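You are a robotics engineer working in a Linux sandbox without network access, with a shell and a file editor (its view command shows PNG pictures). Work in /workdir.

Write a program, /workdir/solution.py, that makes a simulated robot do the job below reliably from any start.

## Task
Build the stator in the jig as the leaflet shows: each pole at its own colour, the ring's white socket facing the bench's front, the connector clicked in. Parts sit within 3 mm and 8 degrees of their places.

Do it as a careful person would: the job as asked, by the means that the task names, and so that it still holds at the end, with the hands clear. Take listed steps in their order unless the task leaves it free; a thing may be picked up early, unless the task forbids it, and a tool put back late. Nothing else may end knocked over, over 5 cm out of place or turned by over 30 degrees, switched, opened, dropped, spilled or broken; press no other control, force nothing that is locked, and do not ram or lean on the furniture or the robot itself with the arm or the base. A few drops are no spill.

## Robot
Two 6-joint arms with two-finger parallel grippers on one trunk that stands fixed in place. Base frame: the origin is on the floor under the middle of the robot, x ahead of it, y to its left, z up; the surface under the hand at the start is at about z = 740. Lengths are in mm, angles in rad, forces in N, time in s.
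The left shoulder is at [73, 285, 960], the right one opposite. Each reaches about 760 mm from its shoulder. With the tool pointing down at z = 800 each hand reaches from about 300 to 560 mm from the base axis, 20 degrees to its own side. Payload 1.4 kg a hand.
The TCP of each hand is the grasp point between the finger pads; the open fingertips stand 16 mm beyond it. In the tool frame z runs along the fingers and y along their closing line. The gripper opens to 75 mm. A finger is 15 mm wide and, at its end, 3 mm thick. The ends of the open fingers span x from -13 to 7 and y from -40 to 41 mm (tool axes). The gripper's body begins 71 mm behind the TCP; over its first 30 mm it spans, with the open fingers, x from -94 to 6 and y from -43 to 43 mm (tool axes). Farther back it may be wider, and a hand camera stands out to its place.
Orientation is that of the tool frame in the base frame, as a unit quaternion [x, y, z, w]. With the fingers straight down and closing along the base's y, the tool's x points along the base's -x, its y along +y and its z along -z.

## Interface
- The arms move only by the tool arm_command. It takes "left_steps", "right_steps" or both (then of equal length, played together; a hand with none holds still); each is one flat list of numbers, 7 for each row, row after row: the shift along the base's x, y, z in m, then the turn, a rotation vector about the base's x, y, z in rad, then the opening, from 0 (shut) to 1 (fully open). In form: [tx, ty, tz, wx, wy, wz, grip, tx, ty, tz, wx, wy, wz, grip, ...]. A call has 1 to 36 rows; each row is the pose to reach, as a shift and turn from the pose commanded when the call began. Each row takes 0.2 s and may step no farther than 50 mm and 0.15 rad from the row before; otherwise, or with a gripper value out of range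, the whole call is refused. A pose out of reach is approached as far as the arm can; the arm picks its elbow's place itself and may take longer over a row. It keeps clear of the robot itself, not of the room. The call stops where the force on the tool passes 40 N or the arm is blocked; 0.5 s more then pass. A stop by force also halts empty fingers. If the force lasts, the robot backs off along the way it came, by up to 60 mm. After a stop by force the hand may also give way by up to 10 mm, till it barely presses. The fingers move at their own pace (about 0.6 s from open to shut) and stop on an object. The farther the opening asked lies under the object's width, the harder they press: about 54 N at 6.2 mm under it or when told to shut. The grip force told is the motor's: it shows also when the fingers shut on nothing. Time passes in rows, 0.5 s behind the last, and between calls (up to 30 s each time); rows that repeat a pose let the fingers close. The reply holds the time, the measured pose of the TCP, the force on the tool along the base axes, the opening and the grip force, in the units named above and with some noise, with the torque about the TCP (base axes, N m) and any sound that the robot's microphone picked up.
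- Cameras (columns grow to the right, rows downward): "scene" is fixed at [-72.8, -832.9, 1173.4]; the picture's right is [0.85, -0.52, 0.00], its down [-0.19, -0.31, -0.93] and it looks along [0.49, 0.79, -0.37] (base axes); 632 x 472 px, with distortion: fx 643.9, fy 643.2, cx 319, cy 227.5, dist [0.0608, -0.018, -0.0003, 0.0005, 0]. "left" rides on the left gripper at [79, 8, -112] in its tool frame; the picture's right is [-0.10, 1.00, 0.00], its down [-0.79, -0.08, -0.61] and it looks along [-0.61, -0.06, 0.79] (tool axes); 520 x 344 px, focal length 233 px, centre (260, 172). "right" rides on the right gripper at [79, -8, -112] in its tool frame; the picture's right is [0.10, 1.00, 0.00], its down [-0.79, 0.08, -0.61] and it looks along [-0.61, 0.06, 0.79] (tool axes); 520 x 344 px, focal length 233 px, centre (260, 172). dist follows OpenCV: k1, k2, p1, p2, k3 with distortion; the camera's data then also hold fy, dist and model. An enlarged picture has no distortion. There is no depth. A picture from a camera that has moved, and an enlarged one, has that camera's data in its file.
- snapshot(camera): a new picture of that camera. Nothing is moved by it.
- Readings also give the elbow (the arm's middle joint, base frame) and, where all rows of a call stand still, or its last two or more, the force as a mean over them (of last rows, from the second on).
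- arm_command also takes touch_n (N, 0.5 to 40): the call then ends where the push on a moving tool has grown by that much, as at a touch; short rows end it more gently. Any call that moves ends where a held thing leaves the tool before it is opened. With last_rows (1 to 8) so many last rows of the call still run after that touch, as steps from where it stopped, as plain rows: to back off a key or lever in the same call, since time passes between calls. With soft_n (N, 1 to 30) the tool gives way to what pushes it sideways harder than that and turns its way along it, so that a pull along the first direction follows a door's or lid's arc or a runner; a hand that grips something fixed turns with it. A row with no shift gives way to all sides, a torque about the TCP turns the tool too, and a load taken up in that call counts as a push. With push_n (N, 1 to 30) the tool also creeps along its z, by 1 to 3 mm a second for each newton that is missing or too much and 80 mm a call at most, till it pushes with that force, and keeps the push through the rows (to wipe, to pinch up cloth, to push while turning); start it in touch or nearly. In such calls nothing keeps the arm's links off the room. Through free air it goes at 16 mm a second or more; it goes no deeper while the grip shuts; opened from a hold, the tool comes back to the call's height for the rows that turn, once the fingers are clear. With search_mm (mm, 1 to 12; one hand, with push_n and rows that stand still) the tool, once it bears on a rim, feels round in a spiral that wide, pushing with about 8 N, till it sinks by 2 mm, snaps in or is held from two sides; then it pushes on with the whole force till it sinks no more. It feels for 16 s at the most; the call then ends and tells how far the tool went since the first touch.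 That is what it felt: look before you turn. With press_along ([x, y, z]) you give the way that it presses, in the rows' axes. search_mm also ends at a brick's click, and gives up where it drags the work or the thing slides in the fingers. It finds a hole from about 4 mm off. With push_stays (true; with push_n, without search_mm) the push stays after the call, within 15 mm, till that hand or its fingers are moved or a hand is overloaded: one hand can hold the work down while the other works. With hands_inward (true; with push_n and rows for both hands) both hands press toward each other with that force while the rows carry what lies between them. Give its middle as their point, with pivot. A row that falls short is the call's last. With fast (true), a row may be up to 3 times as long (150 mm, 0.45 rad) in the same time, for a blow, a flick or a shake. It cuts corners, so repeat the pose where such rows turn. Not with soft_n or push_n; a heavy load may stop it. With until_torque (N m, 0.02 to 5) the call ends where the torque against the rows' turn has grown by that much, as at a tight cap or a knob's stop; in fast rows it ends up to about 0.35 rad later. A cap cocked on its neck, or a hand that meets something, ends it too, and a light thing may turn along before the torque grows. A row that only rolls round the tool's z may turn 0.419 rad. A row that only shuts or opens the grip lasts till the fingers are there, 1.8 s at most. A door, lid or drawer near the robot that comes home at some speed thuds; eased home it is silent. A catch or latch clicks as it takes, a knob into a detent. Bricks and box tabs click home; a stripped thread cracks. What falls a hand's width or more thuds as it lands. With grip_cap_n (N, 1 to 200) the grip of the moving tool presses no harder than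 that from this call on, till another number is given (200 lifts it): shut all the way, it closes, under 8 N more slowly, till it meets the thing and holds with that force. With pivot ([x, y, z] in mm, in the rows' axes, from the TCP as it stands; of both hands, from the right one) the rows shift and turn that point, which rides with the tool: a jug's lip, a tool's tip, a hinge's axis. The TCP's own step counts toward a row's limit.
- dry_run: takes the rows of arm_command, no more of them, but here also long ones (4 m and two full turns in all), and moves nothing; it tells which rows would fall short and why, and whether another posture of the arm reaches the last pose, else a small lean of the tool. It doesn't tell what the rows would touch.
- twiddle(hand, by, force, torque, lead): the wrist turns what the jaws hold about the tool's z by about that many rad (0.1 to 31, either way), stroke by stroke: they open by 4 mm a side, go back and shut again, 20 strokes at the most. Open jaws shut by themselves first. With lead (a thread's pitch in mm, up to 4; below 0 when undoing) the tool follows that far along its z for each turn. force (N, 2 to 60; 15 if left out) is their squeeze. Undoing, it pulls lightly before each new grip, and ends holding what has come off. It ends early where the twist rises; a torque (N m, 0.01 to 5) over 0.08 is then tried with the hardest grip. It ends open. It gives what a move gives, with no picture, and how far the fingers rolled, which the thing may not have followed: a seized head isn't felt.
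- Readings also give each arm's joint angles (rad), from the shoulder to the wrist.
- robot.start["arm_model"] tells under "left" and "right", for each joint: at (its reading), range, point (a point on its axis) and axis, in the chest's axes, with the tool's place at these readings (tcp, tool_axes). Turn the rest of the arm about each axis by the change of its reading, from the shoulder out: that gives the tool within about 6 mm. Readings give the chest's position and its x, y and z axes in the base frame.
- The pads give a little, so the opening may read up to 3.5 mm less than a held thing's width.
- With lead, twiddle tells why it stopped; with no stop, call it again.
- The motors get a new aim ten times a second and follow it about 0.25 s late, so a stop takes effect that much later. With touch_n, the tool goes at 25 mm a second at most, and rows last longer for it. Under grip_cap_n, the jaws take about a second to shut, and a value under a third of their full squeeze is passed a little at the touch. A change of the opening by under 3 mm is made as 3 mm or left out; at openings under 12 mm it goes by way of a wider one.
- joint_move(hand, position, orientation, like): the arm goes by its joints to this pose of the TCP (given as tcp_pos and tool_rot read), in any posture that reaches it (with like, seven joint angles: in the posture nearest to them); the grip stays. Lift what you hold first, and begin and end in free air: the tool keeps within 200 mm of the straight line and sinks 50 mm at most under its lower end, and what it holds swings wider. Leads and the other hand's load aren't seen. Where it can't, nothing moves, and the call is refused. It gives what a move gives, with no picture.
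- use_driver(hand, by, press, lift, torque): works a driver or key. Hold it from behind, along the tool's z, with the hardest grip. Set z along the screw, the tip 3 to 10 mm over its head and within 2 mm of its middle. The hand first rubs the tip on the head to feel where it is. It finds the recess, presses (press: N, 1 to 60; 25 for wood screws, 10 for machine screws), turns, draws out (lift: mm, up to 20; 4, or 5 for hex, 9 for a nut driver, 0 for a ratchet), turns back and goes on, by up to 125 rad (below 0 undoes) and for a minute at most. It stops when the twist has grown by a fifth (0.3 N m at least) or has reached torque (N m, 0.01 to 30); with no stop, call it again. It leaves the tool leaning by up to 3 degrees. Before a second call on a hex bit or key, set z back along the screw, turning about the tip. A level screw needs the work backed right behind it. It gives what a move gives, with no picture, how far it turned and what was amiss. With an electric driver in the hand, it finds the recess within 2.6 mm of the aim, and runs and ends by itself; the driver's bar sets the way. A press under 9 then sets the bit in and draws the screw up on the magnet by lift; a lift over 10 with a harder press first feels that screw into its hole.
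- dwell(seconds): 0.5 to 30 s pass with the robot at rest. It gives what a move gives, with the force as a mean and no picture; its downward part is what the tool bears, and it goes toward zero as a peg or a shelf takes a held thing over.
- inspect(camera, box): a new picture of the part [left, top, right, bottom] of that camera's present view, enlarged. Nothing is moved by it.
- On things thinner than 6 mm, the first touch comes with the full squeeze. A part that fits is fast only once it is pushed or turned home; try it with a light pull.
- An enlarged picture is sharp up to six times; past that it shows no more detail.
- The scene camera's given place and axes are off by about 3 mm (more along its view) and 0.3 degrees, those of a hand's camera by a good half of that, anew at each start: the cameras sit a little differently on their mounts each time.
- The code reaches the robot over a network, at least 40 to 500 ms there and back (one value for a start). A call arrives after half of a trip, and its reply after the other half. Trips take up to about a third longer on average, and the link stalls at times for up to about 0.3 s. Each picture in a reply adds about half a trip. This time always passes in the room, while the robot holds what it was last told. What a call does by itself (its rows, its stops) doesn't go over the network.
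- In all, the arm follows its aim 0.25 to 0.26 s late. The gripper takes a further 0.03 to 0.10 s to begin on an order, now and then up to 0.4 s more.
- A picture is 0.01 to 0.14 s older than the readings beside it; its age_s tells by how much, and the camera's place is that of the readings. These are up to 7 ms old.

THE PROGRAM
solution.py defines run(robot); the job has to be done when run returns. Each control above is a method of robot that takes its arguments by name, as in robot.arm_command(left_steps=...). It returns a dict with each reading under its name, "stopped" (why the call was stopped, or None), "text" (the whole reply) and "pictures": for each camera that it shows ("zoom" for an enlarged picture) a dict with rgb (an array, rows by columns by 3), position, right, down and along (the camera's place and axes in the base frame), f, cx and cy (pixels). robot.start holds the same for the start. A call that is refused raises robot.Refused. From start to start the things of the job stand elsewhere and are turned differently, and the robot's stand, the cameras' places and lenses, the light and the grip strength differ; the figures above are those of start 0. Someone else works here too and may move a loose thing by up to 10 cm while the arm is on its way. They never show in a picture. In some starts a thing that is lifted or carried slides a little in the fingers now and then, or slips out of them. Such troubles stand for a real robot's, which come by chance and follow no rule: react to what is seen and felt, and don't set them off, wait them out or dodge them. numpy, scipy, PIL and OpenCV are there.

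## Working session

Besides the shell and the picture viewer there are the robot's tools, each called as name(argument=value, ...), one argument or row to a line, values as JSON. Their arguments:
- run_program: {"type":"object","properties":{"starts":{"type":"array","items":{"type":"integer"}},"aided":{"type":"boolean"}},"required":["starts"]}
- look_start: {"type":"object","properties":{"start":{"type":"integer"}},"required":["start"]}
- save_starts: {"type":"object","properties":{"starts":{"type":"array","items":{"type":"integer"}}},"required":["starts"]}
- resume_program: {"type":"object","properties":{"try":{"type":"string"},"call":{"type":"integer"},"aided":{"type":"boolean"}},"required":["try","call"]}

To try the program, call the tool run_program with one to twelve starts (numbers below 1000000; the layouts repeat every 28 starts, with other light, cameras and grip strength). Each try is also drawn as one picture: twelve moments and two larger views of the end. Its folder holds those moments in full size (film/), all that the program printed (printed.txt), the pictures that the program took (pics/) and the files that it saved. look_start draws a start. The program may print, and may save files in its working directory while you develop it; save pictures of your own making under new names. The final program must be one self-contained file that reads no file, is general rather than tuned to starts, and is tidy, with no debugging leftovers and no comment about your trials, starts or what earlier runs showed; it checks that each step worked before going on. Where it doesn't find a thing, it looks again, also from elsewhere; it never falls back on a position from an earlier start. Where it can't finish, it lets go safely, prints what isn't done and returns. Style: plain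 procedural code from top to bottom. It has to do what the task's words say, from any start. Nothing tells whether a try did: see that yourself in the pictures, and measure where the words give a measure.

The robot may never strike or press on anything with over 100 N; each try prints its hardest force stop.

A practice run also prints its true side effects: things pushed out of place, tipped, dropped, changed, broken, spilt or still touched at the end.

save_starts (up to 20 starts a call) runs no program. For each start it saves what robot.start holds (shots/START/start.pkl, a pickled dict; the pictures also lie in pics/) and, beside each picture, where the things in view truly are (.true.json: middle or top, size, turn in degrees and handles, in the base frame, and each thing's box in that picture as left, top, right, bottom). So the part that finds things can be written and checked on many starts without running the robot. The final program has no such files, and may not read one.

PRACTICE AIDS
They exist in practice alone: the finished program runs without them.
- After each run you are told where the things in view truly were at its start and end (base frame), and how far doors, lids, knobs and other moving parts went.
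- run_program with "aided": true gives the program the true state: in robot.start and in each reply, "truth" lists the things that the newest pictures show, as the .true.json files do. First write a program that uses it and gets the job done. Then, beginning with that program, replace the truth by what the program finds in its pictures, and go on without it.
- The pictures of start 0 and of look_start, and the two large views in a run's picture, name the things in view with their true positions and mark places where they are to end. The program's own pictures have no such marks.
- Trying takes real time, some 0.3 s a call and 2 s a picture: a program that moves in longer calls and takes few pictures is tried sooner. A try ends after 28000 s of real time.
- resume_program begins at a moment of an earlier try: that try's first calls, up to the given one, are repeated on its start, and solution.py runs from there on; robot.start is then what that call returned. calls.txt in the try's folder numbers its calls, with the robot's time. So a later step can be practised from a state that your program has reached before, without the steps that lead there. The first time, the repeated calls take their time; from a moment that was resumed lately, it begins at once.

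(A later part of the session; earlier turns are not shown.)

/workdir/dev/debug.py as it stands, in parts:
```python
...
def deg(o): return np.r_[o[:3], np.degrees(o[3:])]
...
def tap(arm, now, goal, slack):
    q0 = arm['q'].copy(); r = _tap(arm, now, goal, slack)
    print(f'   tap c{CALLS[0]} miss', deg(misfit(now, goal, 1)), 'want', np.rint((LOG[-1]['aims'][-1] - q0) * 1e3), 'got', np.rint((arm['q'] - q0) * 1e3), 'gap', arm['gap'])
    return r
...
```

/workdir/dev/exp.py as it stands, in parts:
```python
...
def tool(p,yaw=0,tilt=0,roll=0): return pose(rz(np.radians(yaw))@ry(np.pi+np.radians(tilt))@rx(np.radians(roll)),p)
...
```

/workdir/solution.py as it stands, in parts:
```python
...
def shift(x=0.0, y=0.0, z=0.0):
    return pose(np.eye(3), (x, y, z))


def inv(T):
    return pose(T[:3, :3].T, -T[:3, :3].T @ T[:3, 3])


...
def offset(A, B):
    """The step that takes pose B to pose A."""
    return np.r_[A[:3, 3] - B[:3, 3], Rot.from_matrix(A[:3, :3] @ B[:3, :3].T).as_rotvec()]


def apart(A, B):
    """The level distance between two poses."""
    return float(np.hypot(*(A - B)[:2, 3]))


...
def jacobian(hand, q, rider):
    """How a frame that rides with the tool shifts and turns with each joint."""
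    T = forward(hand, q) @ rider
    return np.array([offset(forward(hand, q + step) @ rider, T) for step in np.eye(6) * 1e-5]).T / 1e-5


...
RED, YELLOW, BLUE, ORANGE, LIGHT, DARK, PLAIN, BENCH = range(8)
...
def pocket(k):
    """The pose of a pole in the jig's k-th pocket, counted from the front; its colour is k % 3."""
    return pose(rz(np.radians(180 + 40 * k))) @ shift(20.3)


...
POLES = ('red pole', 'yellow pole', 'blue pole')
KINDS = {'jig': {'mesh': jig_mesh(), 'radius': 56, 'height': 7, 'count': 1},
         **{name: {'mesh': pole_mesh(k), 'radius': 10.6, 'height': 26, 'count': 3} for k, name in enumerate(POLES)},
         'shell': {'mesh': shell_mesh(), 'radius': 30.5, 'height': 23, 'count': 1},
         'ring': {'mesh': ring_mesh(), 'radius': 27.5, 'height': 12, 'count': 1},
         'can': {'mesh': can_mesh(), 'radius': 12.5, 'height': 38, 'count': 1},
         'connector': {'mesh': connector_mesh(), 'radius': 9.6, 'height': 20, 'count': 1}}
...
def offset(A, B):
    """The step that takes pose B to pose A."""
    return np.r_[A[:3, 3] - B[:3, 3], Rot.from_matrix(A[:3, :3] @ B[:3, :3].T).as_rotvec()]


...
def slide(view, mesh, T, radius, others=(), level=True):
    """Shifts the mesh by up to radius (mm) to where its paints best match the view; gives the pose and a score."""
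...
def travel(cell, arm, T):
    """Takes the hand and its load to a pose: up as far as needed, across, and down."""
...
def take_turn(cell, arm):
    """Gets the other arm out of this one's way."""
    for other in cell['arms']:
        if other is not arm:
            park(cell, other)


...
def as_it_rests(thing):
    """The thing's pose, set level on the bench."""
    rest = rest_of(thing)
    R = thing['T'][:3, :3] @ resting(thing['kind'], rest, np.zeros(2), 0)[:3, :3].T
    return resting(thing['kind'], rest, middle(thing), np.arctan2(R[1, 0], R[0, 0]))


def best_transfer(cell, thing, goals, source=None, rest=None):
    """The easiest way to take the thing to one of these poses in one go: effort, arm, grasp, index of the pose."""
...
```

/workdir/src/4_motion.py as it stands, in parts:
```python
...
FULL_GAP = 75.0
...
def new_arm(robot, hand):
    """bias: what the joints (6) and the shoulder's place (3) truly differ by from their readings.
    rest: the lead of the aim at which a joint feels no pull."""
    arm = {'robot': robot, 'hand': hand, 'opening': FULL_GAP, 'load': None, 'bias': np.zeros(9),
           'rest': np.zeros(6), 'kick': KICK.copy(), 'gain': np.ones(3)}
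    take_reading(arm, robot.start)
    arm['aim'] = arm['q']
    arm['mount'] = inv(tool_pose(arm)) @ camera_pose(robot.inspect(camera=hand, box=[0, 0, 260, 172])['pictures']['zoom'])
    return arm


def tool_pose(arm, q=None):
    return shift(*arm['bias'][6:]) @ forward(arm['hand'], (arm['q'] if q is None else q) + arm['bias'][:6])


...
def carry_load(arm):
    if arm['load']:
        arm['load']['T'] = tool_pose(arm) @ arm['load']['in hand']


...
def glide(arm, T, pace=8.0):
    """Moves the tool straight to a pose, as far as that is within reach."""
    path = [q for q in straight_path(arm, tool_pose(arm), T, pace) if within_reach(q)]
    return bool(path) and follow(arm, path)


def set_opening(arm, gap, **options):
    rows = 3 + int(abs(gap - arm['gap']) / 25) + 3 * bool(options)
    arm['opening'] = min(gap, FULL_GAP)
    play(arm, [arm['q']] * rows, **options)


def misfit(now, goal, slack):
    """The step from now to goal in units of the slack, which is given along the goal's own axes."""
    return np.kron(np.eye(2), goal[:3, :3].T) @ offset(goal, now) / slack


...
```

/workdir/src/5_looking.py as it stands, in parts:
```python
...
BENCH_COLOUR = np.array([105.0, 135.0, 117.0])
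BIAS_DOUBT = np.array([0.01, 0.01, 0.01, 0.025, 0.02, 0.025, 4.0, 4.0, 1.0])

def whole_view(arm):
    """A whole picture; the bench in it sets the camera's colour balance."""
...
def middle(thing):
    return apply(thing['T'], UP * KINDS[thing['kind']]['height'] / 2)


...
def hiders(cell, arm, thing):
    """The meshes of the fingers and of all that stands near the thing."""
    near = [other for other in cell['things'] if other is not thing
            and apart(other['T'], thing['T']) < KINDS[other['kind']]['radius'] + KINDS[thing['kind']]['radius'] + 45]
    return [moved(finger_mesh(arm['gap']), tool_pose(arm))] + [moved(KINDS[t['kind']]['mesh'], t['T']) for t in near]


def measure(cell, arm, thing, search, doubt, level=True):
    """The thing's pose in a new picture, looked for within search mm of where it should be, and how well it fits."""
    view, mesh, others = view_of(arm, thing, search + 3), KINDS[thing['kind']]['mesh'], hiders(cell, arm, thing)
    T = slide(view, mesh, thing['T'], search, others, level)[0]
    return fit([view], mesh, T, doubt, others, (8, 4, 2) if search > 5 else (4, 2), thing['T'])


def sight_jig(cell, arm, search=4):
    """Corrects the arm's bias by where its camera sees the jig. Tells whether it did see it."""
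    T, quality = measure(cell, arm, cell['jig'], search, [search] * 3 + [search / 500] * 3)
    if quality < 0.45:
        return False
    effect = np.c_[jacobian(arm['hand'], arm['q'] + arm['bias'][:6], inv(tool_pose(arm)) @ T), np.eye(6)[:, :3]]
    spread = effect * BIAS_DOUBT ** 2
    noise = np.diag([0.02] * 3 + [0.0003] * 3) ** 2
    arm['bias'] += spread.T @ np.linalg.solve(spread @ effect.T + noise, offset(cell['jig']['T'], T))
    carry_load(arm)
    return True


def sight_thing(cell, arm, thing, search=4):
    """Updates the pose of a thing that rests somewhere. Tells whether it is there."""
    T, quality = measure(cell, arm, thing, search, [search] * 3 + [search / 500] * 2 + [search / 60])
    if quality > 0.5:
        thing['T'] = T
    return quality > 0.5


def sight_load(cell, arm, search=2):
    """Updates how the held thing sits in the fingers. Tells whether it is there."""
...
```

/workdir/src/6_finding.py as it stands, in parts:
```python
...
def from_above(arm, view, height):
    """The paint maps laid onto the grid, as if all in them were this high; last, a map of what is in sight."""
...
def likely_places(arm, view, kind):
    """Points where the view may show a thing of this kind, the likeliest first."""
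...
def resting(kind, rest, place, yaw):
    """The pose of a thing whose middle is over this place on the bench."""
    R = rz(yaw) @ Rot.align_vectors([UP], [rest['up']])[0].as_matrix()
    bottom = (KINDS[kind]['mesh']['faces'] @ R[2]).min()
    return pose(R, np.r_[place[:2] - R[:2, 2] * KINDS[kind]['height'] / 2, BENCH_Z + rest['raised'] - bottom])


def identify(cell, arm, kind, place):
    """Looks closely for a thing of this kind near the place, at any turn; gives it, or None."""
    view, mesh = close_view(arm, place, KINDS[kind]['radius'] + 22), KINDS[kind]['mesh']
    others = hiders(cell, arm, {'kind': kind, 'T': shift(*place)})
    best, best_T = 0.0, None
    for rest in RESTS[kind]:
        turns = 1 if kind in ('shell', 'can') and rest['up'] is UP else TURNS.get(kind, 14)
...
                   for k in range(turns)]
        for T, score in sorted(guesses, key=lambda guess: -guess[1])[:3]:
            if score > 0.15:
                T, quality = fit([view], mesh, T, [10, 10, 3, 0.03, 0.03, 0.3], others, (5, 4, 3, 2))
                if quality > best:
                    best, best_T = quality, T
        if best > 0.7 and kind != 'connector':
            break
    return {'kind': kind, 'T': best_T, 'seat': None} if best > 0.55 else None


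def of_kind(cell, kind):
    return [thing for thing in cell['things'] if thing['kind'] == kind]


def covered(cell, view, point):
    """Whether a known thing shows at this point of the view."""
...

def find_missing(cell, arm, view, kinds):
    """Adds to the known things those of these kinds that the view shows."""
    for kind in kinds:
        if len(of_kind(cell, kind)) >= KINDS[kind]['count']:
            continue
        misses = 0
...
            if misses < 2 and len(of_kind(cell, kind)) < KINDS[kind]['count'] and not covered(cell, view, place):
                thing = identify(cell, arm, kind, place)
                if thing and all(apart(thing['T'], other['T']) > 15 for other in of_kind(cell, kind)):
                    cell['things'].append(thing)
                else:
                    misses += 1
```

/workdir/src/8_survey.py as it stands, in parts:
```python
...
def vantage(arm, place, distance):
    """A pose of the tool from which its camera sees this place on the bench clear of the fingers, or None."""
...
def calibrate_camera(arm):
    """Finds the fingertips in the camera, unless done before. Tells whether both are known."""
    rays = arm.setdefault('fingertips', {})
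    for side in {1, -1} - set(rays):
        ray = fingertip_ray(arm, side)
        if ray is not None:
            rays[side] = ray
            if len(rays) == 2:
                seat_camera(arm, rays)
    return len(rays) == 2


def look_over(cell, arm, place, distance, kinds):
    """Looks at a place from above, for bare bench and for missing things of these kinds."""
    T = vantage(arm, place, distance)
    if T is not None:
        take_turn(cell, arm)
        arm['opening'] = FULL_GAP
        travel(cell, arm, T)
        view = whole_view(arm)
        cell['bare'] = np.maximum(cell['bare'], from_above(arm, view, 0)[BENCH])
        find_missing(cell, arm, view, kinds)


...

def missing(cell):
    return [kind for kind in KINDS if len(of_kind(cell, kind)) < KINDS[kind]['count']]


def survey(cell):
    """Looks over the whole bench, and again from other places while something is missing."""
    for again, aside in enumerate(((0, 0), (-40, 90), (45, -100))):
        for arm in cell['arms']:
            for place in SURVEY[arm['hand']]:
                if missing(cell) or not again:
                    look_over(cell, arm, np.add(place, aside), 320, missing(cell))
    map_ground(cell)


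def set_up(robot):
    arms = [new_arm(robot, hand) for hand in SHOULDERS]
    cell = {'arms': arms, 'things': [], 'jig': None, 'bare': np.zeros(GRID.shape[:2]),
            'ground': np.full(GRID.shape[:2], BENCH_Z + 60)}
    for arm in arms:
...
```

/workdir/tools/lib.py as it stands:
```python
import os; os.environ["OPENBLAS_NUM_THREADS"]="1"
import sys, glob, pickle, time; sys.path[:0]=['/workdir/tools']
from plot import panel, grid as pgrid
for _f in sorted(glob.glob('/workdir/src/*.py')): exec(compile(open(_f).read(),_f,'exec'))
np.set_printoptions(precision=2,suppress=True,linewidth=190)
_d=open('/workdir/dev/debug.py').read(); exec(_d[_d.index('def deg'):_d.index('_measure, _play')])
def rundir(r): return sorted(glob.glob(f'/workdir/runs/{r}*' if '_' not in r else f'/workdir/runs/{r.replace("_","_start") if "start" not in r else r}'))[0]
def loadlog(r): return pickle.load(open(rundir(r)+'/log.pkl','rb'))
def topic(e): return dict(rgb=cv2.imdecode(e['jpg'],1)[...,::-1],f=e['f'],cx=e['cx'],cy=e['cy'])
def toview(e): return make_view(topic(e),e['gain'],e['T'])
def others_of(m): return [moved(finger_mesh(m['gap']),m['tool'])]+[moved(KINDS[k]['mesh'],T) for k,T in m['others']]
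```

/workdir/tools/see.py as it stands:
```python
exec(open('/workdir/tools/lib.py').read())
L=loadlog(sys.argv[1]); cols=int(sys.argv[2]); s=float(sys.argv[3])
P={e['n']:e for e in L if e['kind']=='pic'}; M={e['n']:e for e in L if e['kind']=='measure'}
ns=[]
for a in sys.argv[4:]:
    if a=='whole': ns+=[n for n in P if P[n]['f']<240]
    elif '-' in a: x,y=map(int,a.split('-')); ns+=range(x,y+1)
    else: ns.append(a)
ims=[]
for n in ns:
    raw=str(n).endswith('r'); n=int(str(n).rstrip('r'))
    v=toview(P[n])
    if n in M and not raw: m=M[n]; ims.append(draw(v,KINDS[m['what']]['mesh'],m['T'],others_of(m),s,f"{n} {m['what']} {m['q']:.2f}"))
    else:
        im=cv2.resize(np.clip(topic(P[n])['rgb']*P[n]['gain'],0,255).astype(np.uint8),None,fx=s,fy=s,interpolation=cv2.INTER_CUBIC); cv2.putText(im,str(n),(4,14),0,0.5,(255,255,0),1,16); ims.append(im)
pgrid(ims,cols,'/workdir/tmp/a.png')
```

```bash
cd /workdir && python3 - <<'E'
s=open('src/5_looking.py').read()
a=s.index("def sight_jig"); b=s.index("def sight_thing")
s=s[:a]+'''def correct_bias(arm, seen, known):
    """Changes the arm's bias as little as will make its camera see something where it is known to be."""
    effect = np.c_[jacobian(arm['hand'], arm['q'] + arm['bias'][:6], inv(tool_pose(arm)) @ seen), np.eye(6)[:, :3]]
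    spread = effect * BIAS_DOUBT ** 2
    noise = np.diag([0.02] * 3 + [0.0003] * 3) ** 2
    arm['bias'] += spread.T @ np.linalg.solve(spread @ effect.T + noise, offset(known, seen))
    carry_load(arm)


def sight_jig(cell, arm, search=4):
    """Corrects the arm's bias by where its camera sees the jig. Tells whether it did see it."""
    T, quality = measure(cell, arm, cell['jig'], search, [search] * 3 + [search / 500] * 3)
    if quality > 0.45:
        correct_bias(arm, T, cell['jig']['T'])
    return quality > 0.45


'''+s[b:]
s=s.replace("4.0, 4.0, 1.0]","2.5, 2.5, 1.0]")
open('src/5_looking.py','w').write(s)
s=open('src/8_survey.py').read()
a=s.index("def look_over"); b=s.index("def missing")
s=s[:a]+'''def look_over(cell, arm, place, distance=320):
    """Looks at a place from above: at the jig, to learn the arm's true posture, at bare bench, and for what is
    missing. Tells whether it saw the jig."""
    T = vantage(arm, place, distance)
    if T is None:
        return False
    take_turn(cell, arm)
    arm['opening'] = FULL_GAP
    travel(cell, arm, T)
    view = whole_view(arm)
    places = likely_places(arm, view, 'jig') if calibrate_camera(arm) else []
    jig = identify(cell, arm, 'jig', places[0], cell['jig']) if places else None
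    if jig and not cell['jig']:
        cell['jig'] = dict(jig, T=as_it_rests(jig))
        cell['things'].append(cell['jig'])
    if jig:
        correct_bias(arm, jig['T'], cell['jig']['T'])
        arm['set'] = True
    if arm['set']:
        view['T'] = tool_pose(arm) @ arm['mount']
        cell['bare'] = np.maximum(cell['bare'], from_above(arm, view, 0)[BENCH])
        find_missing(cell, arm, view)
    return bool(jig)


def find_jig(cell):
    """Finds the jig with each arm in turn."""
    for arm in reversed(cell['arms']):
        if not any(look_over(cell, arm, place) for place in ((450, -70), (500, -160), (500, 60), (340, -150), (340, 50))):
            raise RuntimeError(f"the {arm['hand']} camera did not find the jig")


'''+s[b:]
s=s.replace("look_over(cell, arm, np.add(place, aside), 320, missing(cell))","look_over(cell, arm, np.add(place, aside))")
s=s.replace('''def missing(cell):
    return [kind for kind in KINDS if len(of_kind(cell, kind)) < KINDS[kind]['count']]


''','')
open('src/8_survey.py','w').write(s)
s=open('src/6_finding.py').read()
s=s.replace('''def identify(cell, arm, kind, place):
    """Looks closely for a thing of this kind near the place, at any turn; gives it, or None."""''','''def identify(cell, arm, kind, place, known=None):
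    """Looks closely for a thing of this kind near the place, at any turn or as it is known; gives it, or None."""''')
s=s.replace("others = hiders(cell, arm, {'kind': kind, 'T': shift(*place)})","others = hiders(cell, arm, known or {'kind': kind, 'T': shift(*place)})")
s=s.replace('''        guesses = [slide(view, mesh, resting(kind, rest, place, 2 * np.pi * k / turns), 14, others)
                   for k in range(turns)]''','''        yaws = [np.arctan2(known['T'][1, 0], known['T'][0, 0])] if known else np.arange(turns) * 2 * np.pi / turns
        guesses = [slide(view, mesh, resting(kind, rest, place, yaw), 14, others) for yaw in yaws]''')
a=s.index("def find_missing")
s=s[:a]+'''def missing(cell):
    return [kind for kind in KINDS if len(of_kind(cell, kind)) < KINDS[kind]['count']]


def find_missing(cell, arm, view):
    """Adds to the known things those missing ones that the view shows."""
    for kind in missing(cell):
        misses = 0
        for place in likely_places(arm, view, kind):
            if misses < 2 and kind in missing(cell) and not covered(cell, view, place):
                thing = identify(cell, arm, kind, place)
                if thing and all(apart(thing['T'], other['T']) > 15 for other in of_kind(cell, kind)):
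                    cell['things'].append(thing)
                else:
                    misses += 1


'''
open('src/6_finding.py','w').write(s)
s=open('src/4_motion.py').read()
s=s.replace("'gain': np.ones(3)}","'gain': np.ones(3), 'fingertips': {}, 'set': False}")
open('src/4_motion.py','w').write(s)
s=open('src/8_survey.py').read()
s=s.replace("arm.setdefault('fingertips', {})","arm['fingertips']")
open('src/8_survey.py','w').write(s)
E
cat > src/9_handling.py <<'E'
# ---------------------------------------------------------------- picking and fitting

# The way into its seat for each kind: stations (outward, above) in the seat's frame, the last one just clear of
# the rim; how closely to line up there (mm and rad, along the seat's axes); and the height to let go at.
WAYS = {**{name: {'stations': [(8, 37), (6, 13), (0.4, 8.7)], 'slack': [0.6, 0.35, 0.8, 0.02, 0.025, 0.025],
                  'let go': height} for name, height in zip(POLES, (3, 5.3, 5.3))},
        'shell': {'stations': [(0, 31), (0, 21.5)], 'slack': [0.5, 0.5, 1, 0.02, 0.02, 1], 'let go': 2.5},
        'ring': {'stations': [(0, 16), (0, 6.5)], 'slack': [0.5, 0.5, 1, 0.02, 0.02, 0.03], 'let go': 1.8},
        'can': {'stations': [(0, 42), (0, 28)], 'slack': [0.45, 0.45, 1, 0.018, 0.018, 1], 'let go': 3},
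        'connector': {'stations': [(-4, 22), (0, 6.7)], 'slack': [0.35, 0.35, 0.8, 0.03, 0.03, 0.02], 'let go': 3.3}}


def close_in(arm, now, goal, slack):
    """One move toward the goal, of a frame that rides with the tool. Tells whether it was there already."""
    if np.abs(misfit(now, goal, slack)).max() < 1:
        return True
    if np.abs(misfit(now, goal, np.maximum(slack, [7, 7, 7, 0.04, 0.04, 0.08]))).max() > 1:
        glide(arm, goal @ inv(now) @ tool_pose(arm))
    else:
        tap(arm, now, goal, slack)
    return False


def reach_round(cell, arm, thing, grasp):
    """Lowers the open fingers round the thing. Tells whether they got there."""
    rider = inv(grasp['tool']) @ grasp['spot']
    play_x = 0.7 if grasp['width'] < 30 else 1.5
    for height, slack in ((grasp['depth'] + 4, [3, 2.5, 3, 0.04, 0.04, 0.06]), (0, [play_x, 1, 0.6, 0.035, 0.035, 0.04])):
        for attempt in range(12):
            if close_in(arm, tool_pose(arm) @ rider, shift(z=height) @ thing['T'] @ grasp['spot'],
                        np.array(slack) * (1 + attempt / 10)):
                break
            if not sight_thing(cell, arm, thing, 5) and not sight_thing(cell, arm, thing, 12):
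                return False
        else:
            return False
    return True


def rise(arm, height):
    glide(arm, shift(z=height) @ tool_pose(arm))


def holds(arm, grasp):
    return grasp['width'] - 4.5 < arm['gap'] < grasp['width'] + 3


def let_go(arm, grasp):
    arm['load'] = None
    set_opening(arm, grasp['width'] + 7)
    rise(arm, grasp['depth'] + 16)


def pick(cell, arm, thing, grasp):
    """Takes the thing up. Tells whether the hand holds it."""
    take_turn(cell, arm)
    arm['opening'] = grasp['gap']
    travel(cell, arm, shift(z=grasp['depth'] + 24) @ as_it_rests(thing) @ grasp['tool'])
    if not sight_thing(cell, arm, thing, 18) or not reach_round(cell, arm, thing, grasp):
        rise(arm, 20)
        return False
    set_opening(arm, 0, grip_cap_n=GRIP_FORCE)
    thing['in hand'] = inv(tool_pose(arm)) @ thing['T']
    arm['load'] = thing
    if holds(arm, grasp):
        rise(arm, 12)
        if holds(arm, grasp) and sight_load(cell, arm, 4):
            return True
    let_go(arm, grasp)
    return False


def watch(cell, arm, search):
    return sight_jig(cell, arm, search) & (sight_load(cell, arm) or sight_load(cell, arm, 7))


def steer(cell, arm, goal, slack, tries):
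    """Brings the held thing to a pose near the jig. Tells whether it got there."""
    for attempt in range(tries):
        if close_in(arm, arm['load']['T'], goal, np.array(slack) * (1 + attempt / 12)):
            return True
        if not watch(cell, arm, 4):
            return False
    return False


def insert(cell, arm, seat, grasp):
    """Takes the held thing into its seat, deep enough to let go. Tells whether it is in."""
    thing = arm['load']
    way = WAYS[thing['kind']]
    stations = [seat @ shift(out, 0, above) for out, above in way['stations']]
    travel(cell, arm, stations[0] @ inv(thing['in hand']))
    if not watch(cell, arm, 14):
        return False
    for station in stations[:-1]:
        steer(cell, arm, station, np.maximum(way['slack'], [2.5, 1.5, 4, 0.03, 0.03, 0.04]), 5)
    for attempt in range(4):
        steer(cell, arm, stations[-1], way['slack'], 12)
        stalls = 0
        while stalls < 3:
            height = (inv(seat) @ thing['T'])[2, 3]
            if height < way['let go']:
                return True
            goal = seat @ shift(way['stations'][-1][0], 0, max(height - 5, way['let go'] - 2))
            tap(arm, thing['T'], goal, np.array(way['slack']))
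            if not watch(cell, arm, 4):
                return False
            stalls += height - (inv(seat) @ thing['T'])[2, 3] < 0.7
    return False


GRIP_FORCE = 25
E
cat > dev/e11.py <<'E'
def run(robot):
    cell = set_up(robot)
    find_jig(cell)
    survey(cell)
    for t in cell['things']:
        T = as_it_rests(t); print(t['kind'], middle(t), round(np.degrees(np.arctan2(T[1, 0], T[0, 0]))), t['T'][2, :3])
    J = cell['jig']['T']
    for c, kind in enumerate(POLES):
        seats = [J @ pocket(k) for k in range(c, 9, 3)]
        for n in range(3):
            plans = [(best_transfer(cell, t, seats), t) for t in of_kind(cell, kind) if t['seat'] is None]
            (cost, arm, grasp, k), thing = min(plans, key=lambda p: p[0][0])
            print('PLAN', kind, [round(p[0][0], 2) for p in plans], arm['hand'], middle(thing), seats[k][:3, 3], (thing['T'] @ grasp['tool'])[:3, 2])
            if cost > 1e3: break
            if not pick(cell, arm, thing, grasp): print('PICK FAILED'); return
            ok = insert(cell, arm, seats[k], grasp)
            print('INSERT', ok, deg(misfit(seats[k], thing['T'], 1)))
            let_go(arm, grasp)
            thing['seat'] = seats.pop(k); thing['T'] = thing['seat']
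            sight_jig(cell, arm, 6); sight_thing(cell, arm, thing, 6)
            print('SEATED', deg(misfit(thing['seat'], thing['T'], 1)))
            if not ok: return
E
cat src/[1-9]_*.py dev/e11.py dev/debug.py > solution.py && python3 -c "exec(open('solution.py').read())"
```

```text
(no output)
```

run_program(
  starts=[0],
)

```text
start 0: the program ran to its end; ended at 117 s after 113 calls; force stops 0; side effects: none; picture: runs/011_start0/film.png
truly, at the start (base frame, mm): red wound pole middle [336.0, -44.0, 753.0], turned -153.0 degrees; yellow wound pole middle [537.0, -32.0, 753.0], turned -158.0 degrees; blue wound pole middle [392.0, -54.0, 753.0], turned 45.0 degrees; red wound pole middle [424.0, -6.0, 753.0], turned -121.0 degrees; yellow wound pole middle [495.0, -32.0, 753.0], turned -24.0 degrees; blue wound pole middle [267.0, -2.0, 753.0], turned -157.0 degrees; red wound pole middle [511.0, 107.0, 753.0], turned 165.0 degrees; yellow wound pole middle [307.0, 7.0, 753.0], turned 156.0 degrees; blue wound pole middle [355.0, 59.0, 753.0], turned -150.0 degrees; stator shell middle [268.0, -348.0, 751.0], turned 92.0 degrees; bus ring middle [422.0, -430.0, 749.0], turned -69.0 degrees; rotor can middle [525.0, -169.0, 759.0], turned 154.0 degrees; phase connector middle [439.0, -352.0, 744.0], turned -173.0 degrees
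truly, at the end (base frame, mm): red wound pole middle [424.0, -140.0, 767.0], turned -180.0 degrees; yellow wound pole middle [537.0, -32.0, 753.0], turned -158.0 degrees; blue wound pole middle [392.0, -54.0, 753.0], turned 45.0 degrees; red wound pole middle [433.0, 11.0, 747.0], turned -118.0 degrees; yellow wound pole middle [495.0, -32.0, 753.0], turned -24.0 degrees; blue wound pole middle [267.0, -2.0, 753.0], turned -157.0 degrees; red wound pole middle [511.0, 107.0, 753.0], turned 165.0 degrees; yellow wound pole middle [307.0, 7.0, 753.0], turned 156.0 degrees; blue wound pole middle [355.0, 59.0, 753.0], turned -150.0 degrees; stator shell middle [268.0, -348.0, 751.0], turned 92.0 degrees; bus ring middle [422.0, -430.0, 749.0], turned -69.0 degrees; rotor can middle [525.0, -169.0, 759.0], turned 154.0 degrees; phase connector middle [439.0, -352.0, 744.0], turned -173.0 degrees; nine-pole stator leaflet middle [726.0, -166.0, 873.0], turned -100.0 degrees
3] 
    #59 red pole q=0.89 [ 0.1  -0.13  0.57  0.57 -0.28 -0.06] ('in hand', array([-1.39,  0.57, 33.74]))
INSERT True [ 0.61  0.77  1.13  0.18  0.42 -0.16]
   move c92 t=94.2 right rows 6 to [ 425.52 -134.62  815.12] err [ 1. -4.  2.  2. -0.  0.] [-0.67  0.07  1.24] gap 21.6
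    #60 jig q=0.88 [ 0.03 -0.03  0.08  0.04  0.01 -0.01] 
    #61 red pole q=0.99 [-0.71 -0.88  1.28 -0.58 -0.06  0.23] 
SEATED [0.69 0.91 1.27 0.58 0.07 0.23]
PLAN red pole [np.float64(3.21), np.float64(0.45)] right [427.5    0.38 756.39] [ 456.96 -150.7   755.  ] [ 0.    0.01 -1.  ]
   move c95 t=100.9 right rows 27 to [425.     1.34 807.48] err [ 1. -5.  3.  2.  2. -4.] [-0.91 -0.27  1.48] gap 28.6
    #62 red pole q=0.86 [-3.5   3.69 -2.25 -0.37 -0.3   0.08] 
   move c97 t=103.0 right rows 5 to [421.81   3.91 785.77] err [-3. -1.  8. -5. -3. -2.] [-0.4  -1.49 -1.35] gap 28.6
    #63 red pole q=0.86 [ 0.03 -0.51  0.18  0.03 -0.1   0.15] 
   move c99 t=104.8 right rows 4 to [422.77   4.29 775.69] err [-1. -3.  4. -3.  3.  2.] [ 0.6  -0.59  0.39] gap 28.6
    #64 red pole q=0.83 [ 0.29  0.6   0.14  0.08 -0.06 -0.02] 
   tap c101 miss [ 0.92  0.79  0.25 -0.05  0.22 -0.11] want [ 0.  0.  2. -4. -6.  0.] got [ 0.  0.  0. -2. -4.  2.] gap 28.6
    #65 red pole q=0.79 [ 0.33  0.71  0.33  0.13 -0.07 -0.13] 
   move c104 t=110.1 right rows 4 to [422.69   5.04 788.72] err [ 2. -2. -0.  2.  0. -2.] [-0.73  0.57  0.9 ] gap 13.4
    #66 red pole q=0.78 [ 0.47 -0.83  0.23  1.28 -0.9  -0.29] ('in hand', array([-1.36,  0.33, 33.82]))
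  !! call 106 stopped in row 7 (right hand): the held thing left the tool; the commanded pose is now the measured one ['stopped in row 7 (right hand): the held thing left the tool; the commanded pose is now the measured one']
   move c106 t=112.5 right rows 20 to [424.   -10.25 800.38] err [ 230.  115. -109.    0.  -20. 1209.] [-35.36 147.57 -25.43] gap 0.0
    #67 jig q=0.81 [-2.14  0.94 -0.76  0.12 -0.27 -0.05] 
    #68 red pole q=0.01 [ 0.55  1.06  0.05 -2.53  1.36 -0.98] ('in hand', array([-1.37,  1.52, 33.76]))
    #69 red pole q=0.03 [ 4.35 -3.24  2.95 -0.38  1.79 -0.37] ('in hand', array([-6.71, -0.62, 30.88]))
INSERT False [-110.44  -89.53   10.4     0.56    0.86  -56.01]
   move c111 t=116.4 right rows 6 to [424.62 -11.78 824.7 ] err [ 0. -3.  8. -1. -2.  0.] [-1.61 -0.67 -0.29] gap 21.0
    #70 jig q=0.81 [-0.09  0.49  0.27  0.09 -0.02  0.  ] 
    #71 red pole q=0.11 [-1.04 -2.85  2.02  0.03 -0.02 -1.33] 
SEATED [0. 0. 0. 0. 0. 0.]
wall 101 cpu 9 calls 113
```

```bash
cd /workdir && grep -n "" runs/011_start0/printed.txt | sed -n 14,75p | cut -c1-175
```

```text
14:   move c51 t=58.1 right rows 7 to [ 551.85 -242.82  938.29] err [ -2.  25. -57.  26.   1.  -2.] [ 3.08 -1.09  2.3 ] gap 75.0
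15:jig [ 447.14 -132.93  758.5 ] -1 [0. 0. 1.]
16:red pole [516.73 112.96 754.97] 164 [-0.   -0.01  1.  ]
17:red pole [427.5    0.38 756.39] -122 [-0.01 -0.    1.  ]
18:yellow pole [540.19 -27.37 755.45] -159 [-0. -0.  1.]
19:yellow pole [498.42 -26.75 755.95] -25 [0. 0. 1.]
20:blue pole [395.38 -46.26 755.78] 44 [ 0.   -0.01  1.  ]
21:blue pole [360.35  66.44 756.13] -151 [-0.   -0.01  1.  ]
22:can [ 525.38 -163.35  762.12] 2 [ 0.01 -0.    1.  ]
23:ring [ 417.28 -422.64  749.35] 20 [-0.01 -0.    1.  ]
24:connector [ 435.64 -345.42  747.35] -84 [ 1. -0. -0.]
25:red pole [326.4  -37.39 755.7 ] -155 [0.01 0.01 1.  ]
26:yellow pole [298.68  13.69 755.61] 155 [0.01 0.01 1.  ]
27:blue pole [258.61   5.64 756.97] -158 [0.02 0.01 1.  ]
28:shell [ 268.97 -342.58  754.13] 0 [-0.01 -0.01  1.  ]
29:PLAN red pole [np.float64(3.21), np.float64(0.46), np.float64(0.27)] right [326.4  -37.39 755.7 ] [ 426.85 -132.54  755.  ] [-0.01 -0.01 -1.  ]
30:   move c53 t=64.2 right rows 24 to [325.3  -41.95 805.83] err [ -2. -11.  19.  -9.  -3.   1.] [-2.13 -2.84 -0.17] gap 28.3
31:    #37 red pole q=0.93 [ 7.93 -1.07  1.95  0.64 -0.33  0.06] 
32:   move c55 t=66.3 right rows 5 to [334.57 -40.57 788.85] err [-0.  2.  5. -7. -3.  0.] [-0.81 -0.28 -1.8 ] gap 28.3
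33:    #38 red pole q=0.93 [ 0.43 -0.49 -0.69  0.13  0.04 -0.34] 
34:   move c57 t=68.2 right rows 4 to [333.64 -41.61 776.35] err [ 3.  1.  7. -3. -1. -1.] [-2.18 -0.75 -1.6 ] gap 28.3
35:    #39 red pole q=0.90 [-0.08  0.62 -0.02 -0.02 -0.07 -0.04] 
36:   tap c59 miss [-0.38 -2.49 -1.59  0.32 -0.01  0.25] want [ 0.  0. -7.  0.  5.  9.] got [  1.  -2. -10.   0.   5.   7.] gap 28.3
37:    #40 red pole q=0.90 [ 0.19  0.71  0.71  0.09 -0.14  0.11] 
38:   move c62 t=73.5 right rows 4 to [336.33 -38.47 792.86] err [ 1. -7.  3.  0.  0.  0.] [-0.19  0.35  1.86] gap 13.7
39:    #41 red pole q=0.87 [ 0.37  0.27 -0.08 -0.61  1.18  0.21] ('in hand', array([-1.65,  0.85, 34.45]))
40:   move c64 t=76.1 right rows 8 to [ 418.01 -134.34  828.45] err [-0. -6.  1.  6. -3. -5.] [-0.72 -0.22  2.  ] gap 13.7
41:    #42 jig q=0.87 [-3.3  -1.14  1.8  -0.16  0.13  0.1 ] 
42:    #43 red pole q=0.87 [ 0.09 -0.    0.02  0.05 -0.25 -0.15] ('in hand', array([-1.65,  0.76, 34.43]))
43:   move c67 t=78.6 right rows 6 to [ 418.84 -134.16  801.47] err [ 2. -1.  6. -1. -1.  1.] [-1.96 -0.03 -0.97] gap 13.4
44:    #44 jig q=0.86 [ 0.1   0.44  0.05 -0.11 -0.07  0.06] 
45:    #45 red pole q=0.86 [ 0.03 -0.06  0.05 -0.04 -0.06 -0.03] ('in hand', array([-1.59,  0.73, 34.39]))
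46:   move c70 t=80.6 right rows 4 to [ 426.45 -133.13  798.79] err [ 1. -2. -0. -1. -3.  3.] [0.05 1.07 0.7 ] gap 13.4
47:    #46 jig q=0.86 [ 0.03 -1.56 -0.73  0.03  0.08 -0.23] 
48:    #47 red pole q=0.88 [-0.04 -0.04 -0.   -0.12  0.13  0.21] ('in hand', array([-1.55,  0.77, 34.39]))
49:   tap c73 miss [-0.05  2.68 -1.42  0.13 -0.02 -0.29] want [ 0.  5.  0.  0. 12.  7.] got [0. 0. 0. 0. 9. 4.] gap 13.4
50:    #48 jig q=0.87 [ 0.42 -0.18  0.5  -0.06 -0.06  0.01] 
51:    #49 red pole q=0.87 [ 0.02 -0.03  0.05  0.02 -0.06 -0.04] ('in hand', array([-1.52,  0.75, 34.33]))
52:   tap c76 miss [ 0.3   1.27 -1.33 -0.23 -0.29 -0.  ] want [0. 4. 0. 0. 5. 2.] got [1. 0. 0. 0. 5. 5.] gap 13.4
53:    #50 jig q=0.88 [-0.33  0.75 -0.1   0.07 -0.02  0.06] 
54:    #51 red pole q=0.87 [-0.03 -0.01 -0.02 -0.04  0.08  0.07] ('in hand', array([-1.51,  0.78, 34.35]))
55:   tap c79 miss [ 0.75  0.05 -1.61 -0.58 -0.34  0.22] want [ 0.  4.  0.  0. -2. -3.] got [ 0.  0.  3.  0. -2.  0.] gap 13.4
56:    #52 jig q=0.86 [ 0.46  0.06  0.31  0.03 -0.06 -0.06] 
57:    #53 red pole q=0.86 [ 0.08  0.03  0.    0.05 -0.23 -0.08] ('in hand', array([-1.53,  0.7 , 34.35]))
58:   tap c82 miss [-0.85 -0.28 -0.64 -0.55 -0.31  0.24] want [ 0.  0.  0. -2.  0. -6.] got [ 0.  0.  0.  0.  0. -5.] gap 13.4
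59:    #54 jig q=0.88 [-0.07 -0.02 -0.   -0.01  0.   -0.03] 
60:    #55 red pole q=0.85 [ 0.02  0.01 -0.02  0.01 -0.06 -0.02] ('in hand', array([-1.54,  0.68, 34.37]))
61:   tap c85 miss [-0.54 -0.27 -5.   -0.53 -0.37 -0.05] want [  0.  13.   0. -11.   0.  -2.] got [  2.   9.   0. -11.   0.  -2.] gap 13.4
62:    #56 jig q=0.87 [-0.23  0.86 -0.05  0.02 -0.01  0.1 ] 
63:    #57 red pole q=0.80 [-0.01 -0.03  0.07  0.05 -0.01 -0.03] ('in hand', array([-1.52,  0.69, 34.3 ]))
64:   tap c88 miss [ 0.5   0.23 -4.93 -0.45 -0.47 -0.15] want [ 0. 13.  0. -7.  0.  2.] got [-2. 14.  0. -7.  2.  3.] gap 13.4
65:    #58 jig q=0.85 [ 0.44 -0.67  0.15  0.01 -0.03 -0.03] 
66:    #59 red pole q=0.89 [ 0.1  -0.13  0.57  0.57 -0.28 -0.06] ('in hand', array([-1.39,  0.57, 33.74]))
67:INSERT True [ 0.61  0.77  1.13  0.18  0.42 -0.16]
68:   move c92 t=94.2 right rows 6 to [ 425.52 -134.62  815.12] err [ 1. -4.  2.  2. -0.  0.] [-0.67  0.07  1.24] gap 21.6
69:    #60 jig q=0.88 [ 0.03 -0.03  0.08  0.04  0.01 -0.01] 
70:    #61 red pole q=0.99 [-0.71 -0.88  1.28 -0.58 -0.06  0.23] 
71:SEATED [0.69 0.91 1.27 0.58 0.07 0.23]
72:PLAN red pole [np.float64(3.21), np.float64(0.45)] right [427.5    0.38 756.39] [ 456.96 -150.7   755.  ] [ 0.    0.01 -1.  ]
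73:   move c95 t=100.9 right rows 27 to [425.     1.34 807.48] err [ 1. -5.  3.  2.  2. -4.] [-0.91 -0.27  1.48] gap 28.6
74:    #62 red pole q=0.86 [-3.5   3.69 -2.25 -0.37 -0.3   0.08] 
75:   move c97 t=103.0 right rows 5 to [421.81   3.91 785.77] err [-3. -1.  8. -5. -3. -2.] [-0.4  -1.49 -1.35] gap 28.6
```

```bash
cd /workdir && python3 tools/see.py 011 3 1.2 58 59 61 65 66 67
```

```text
(no output)
```

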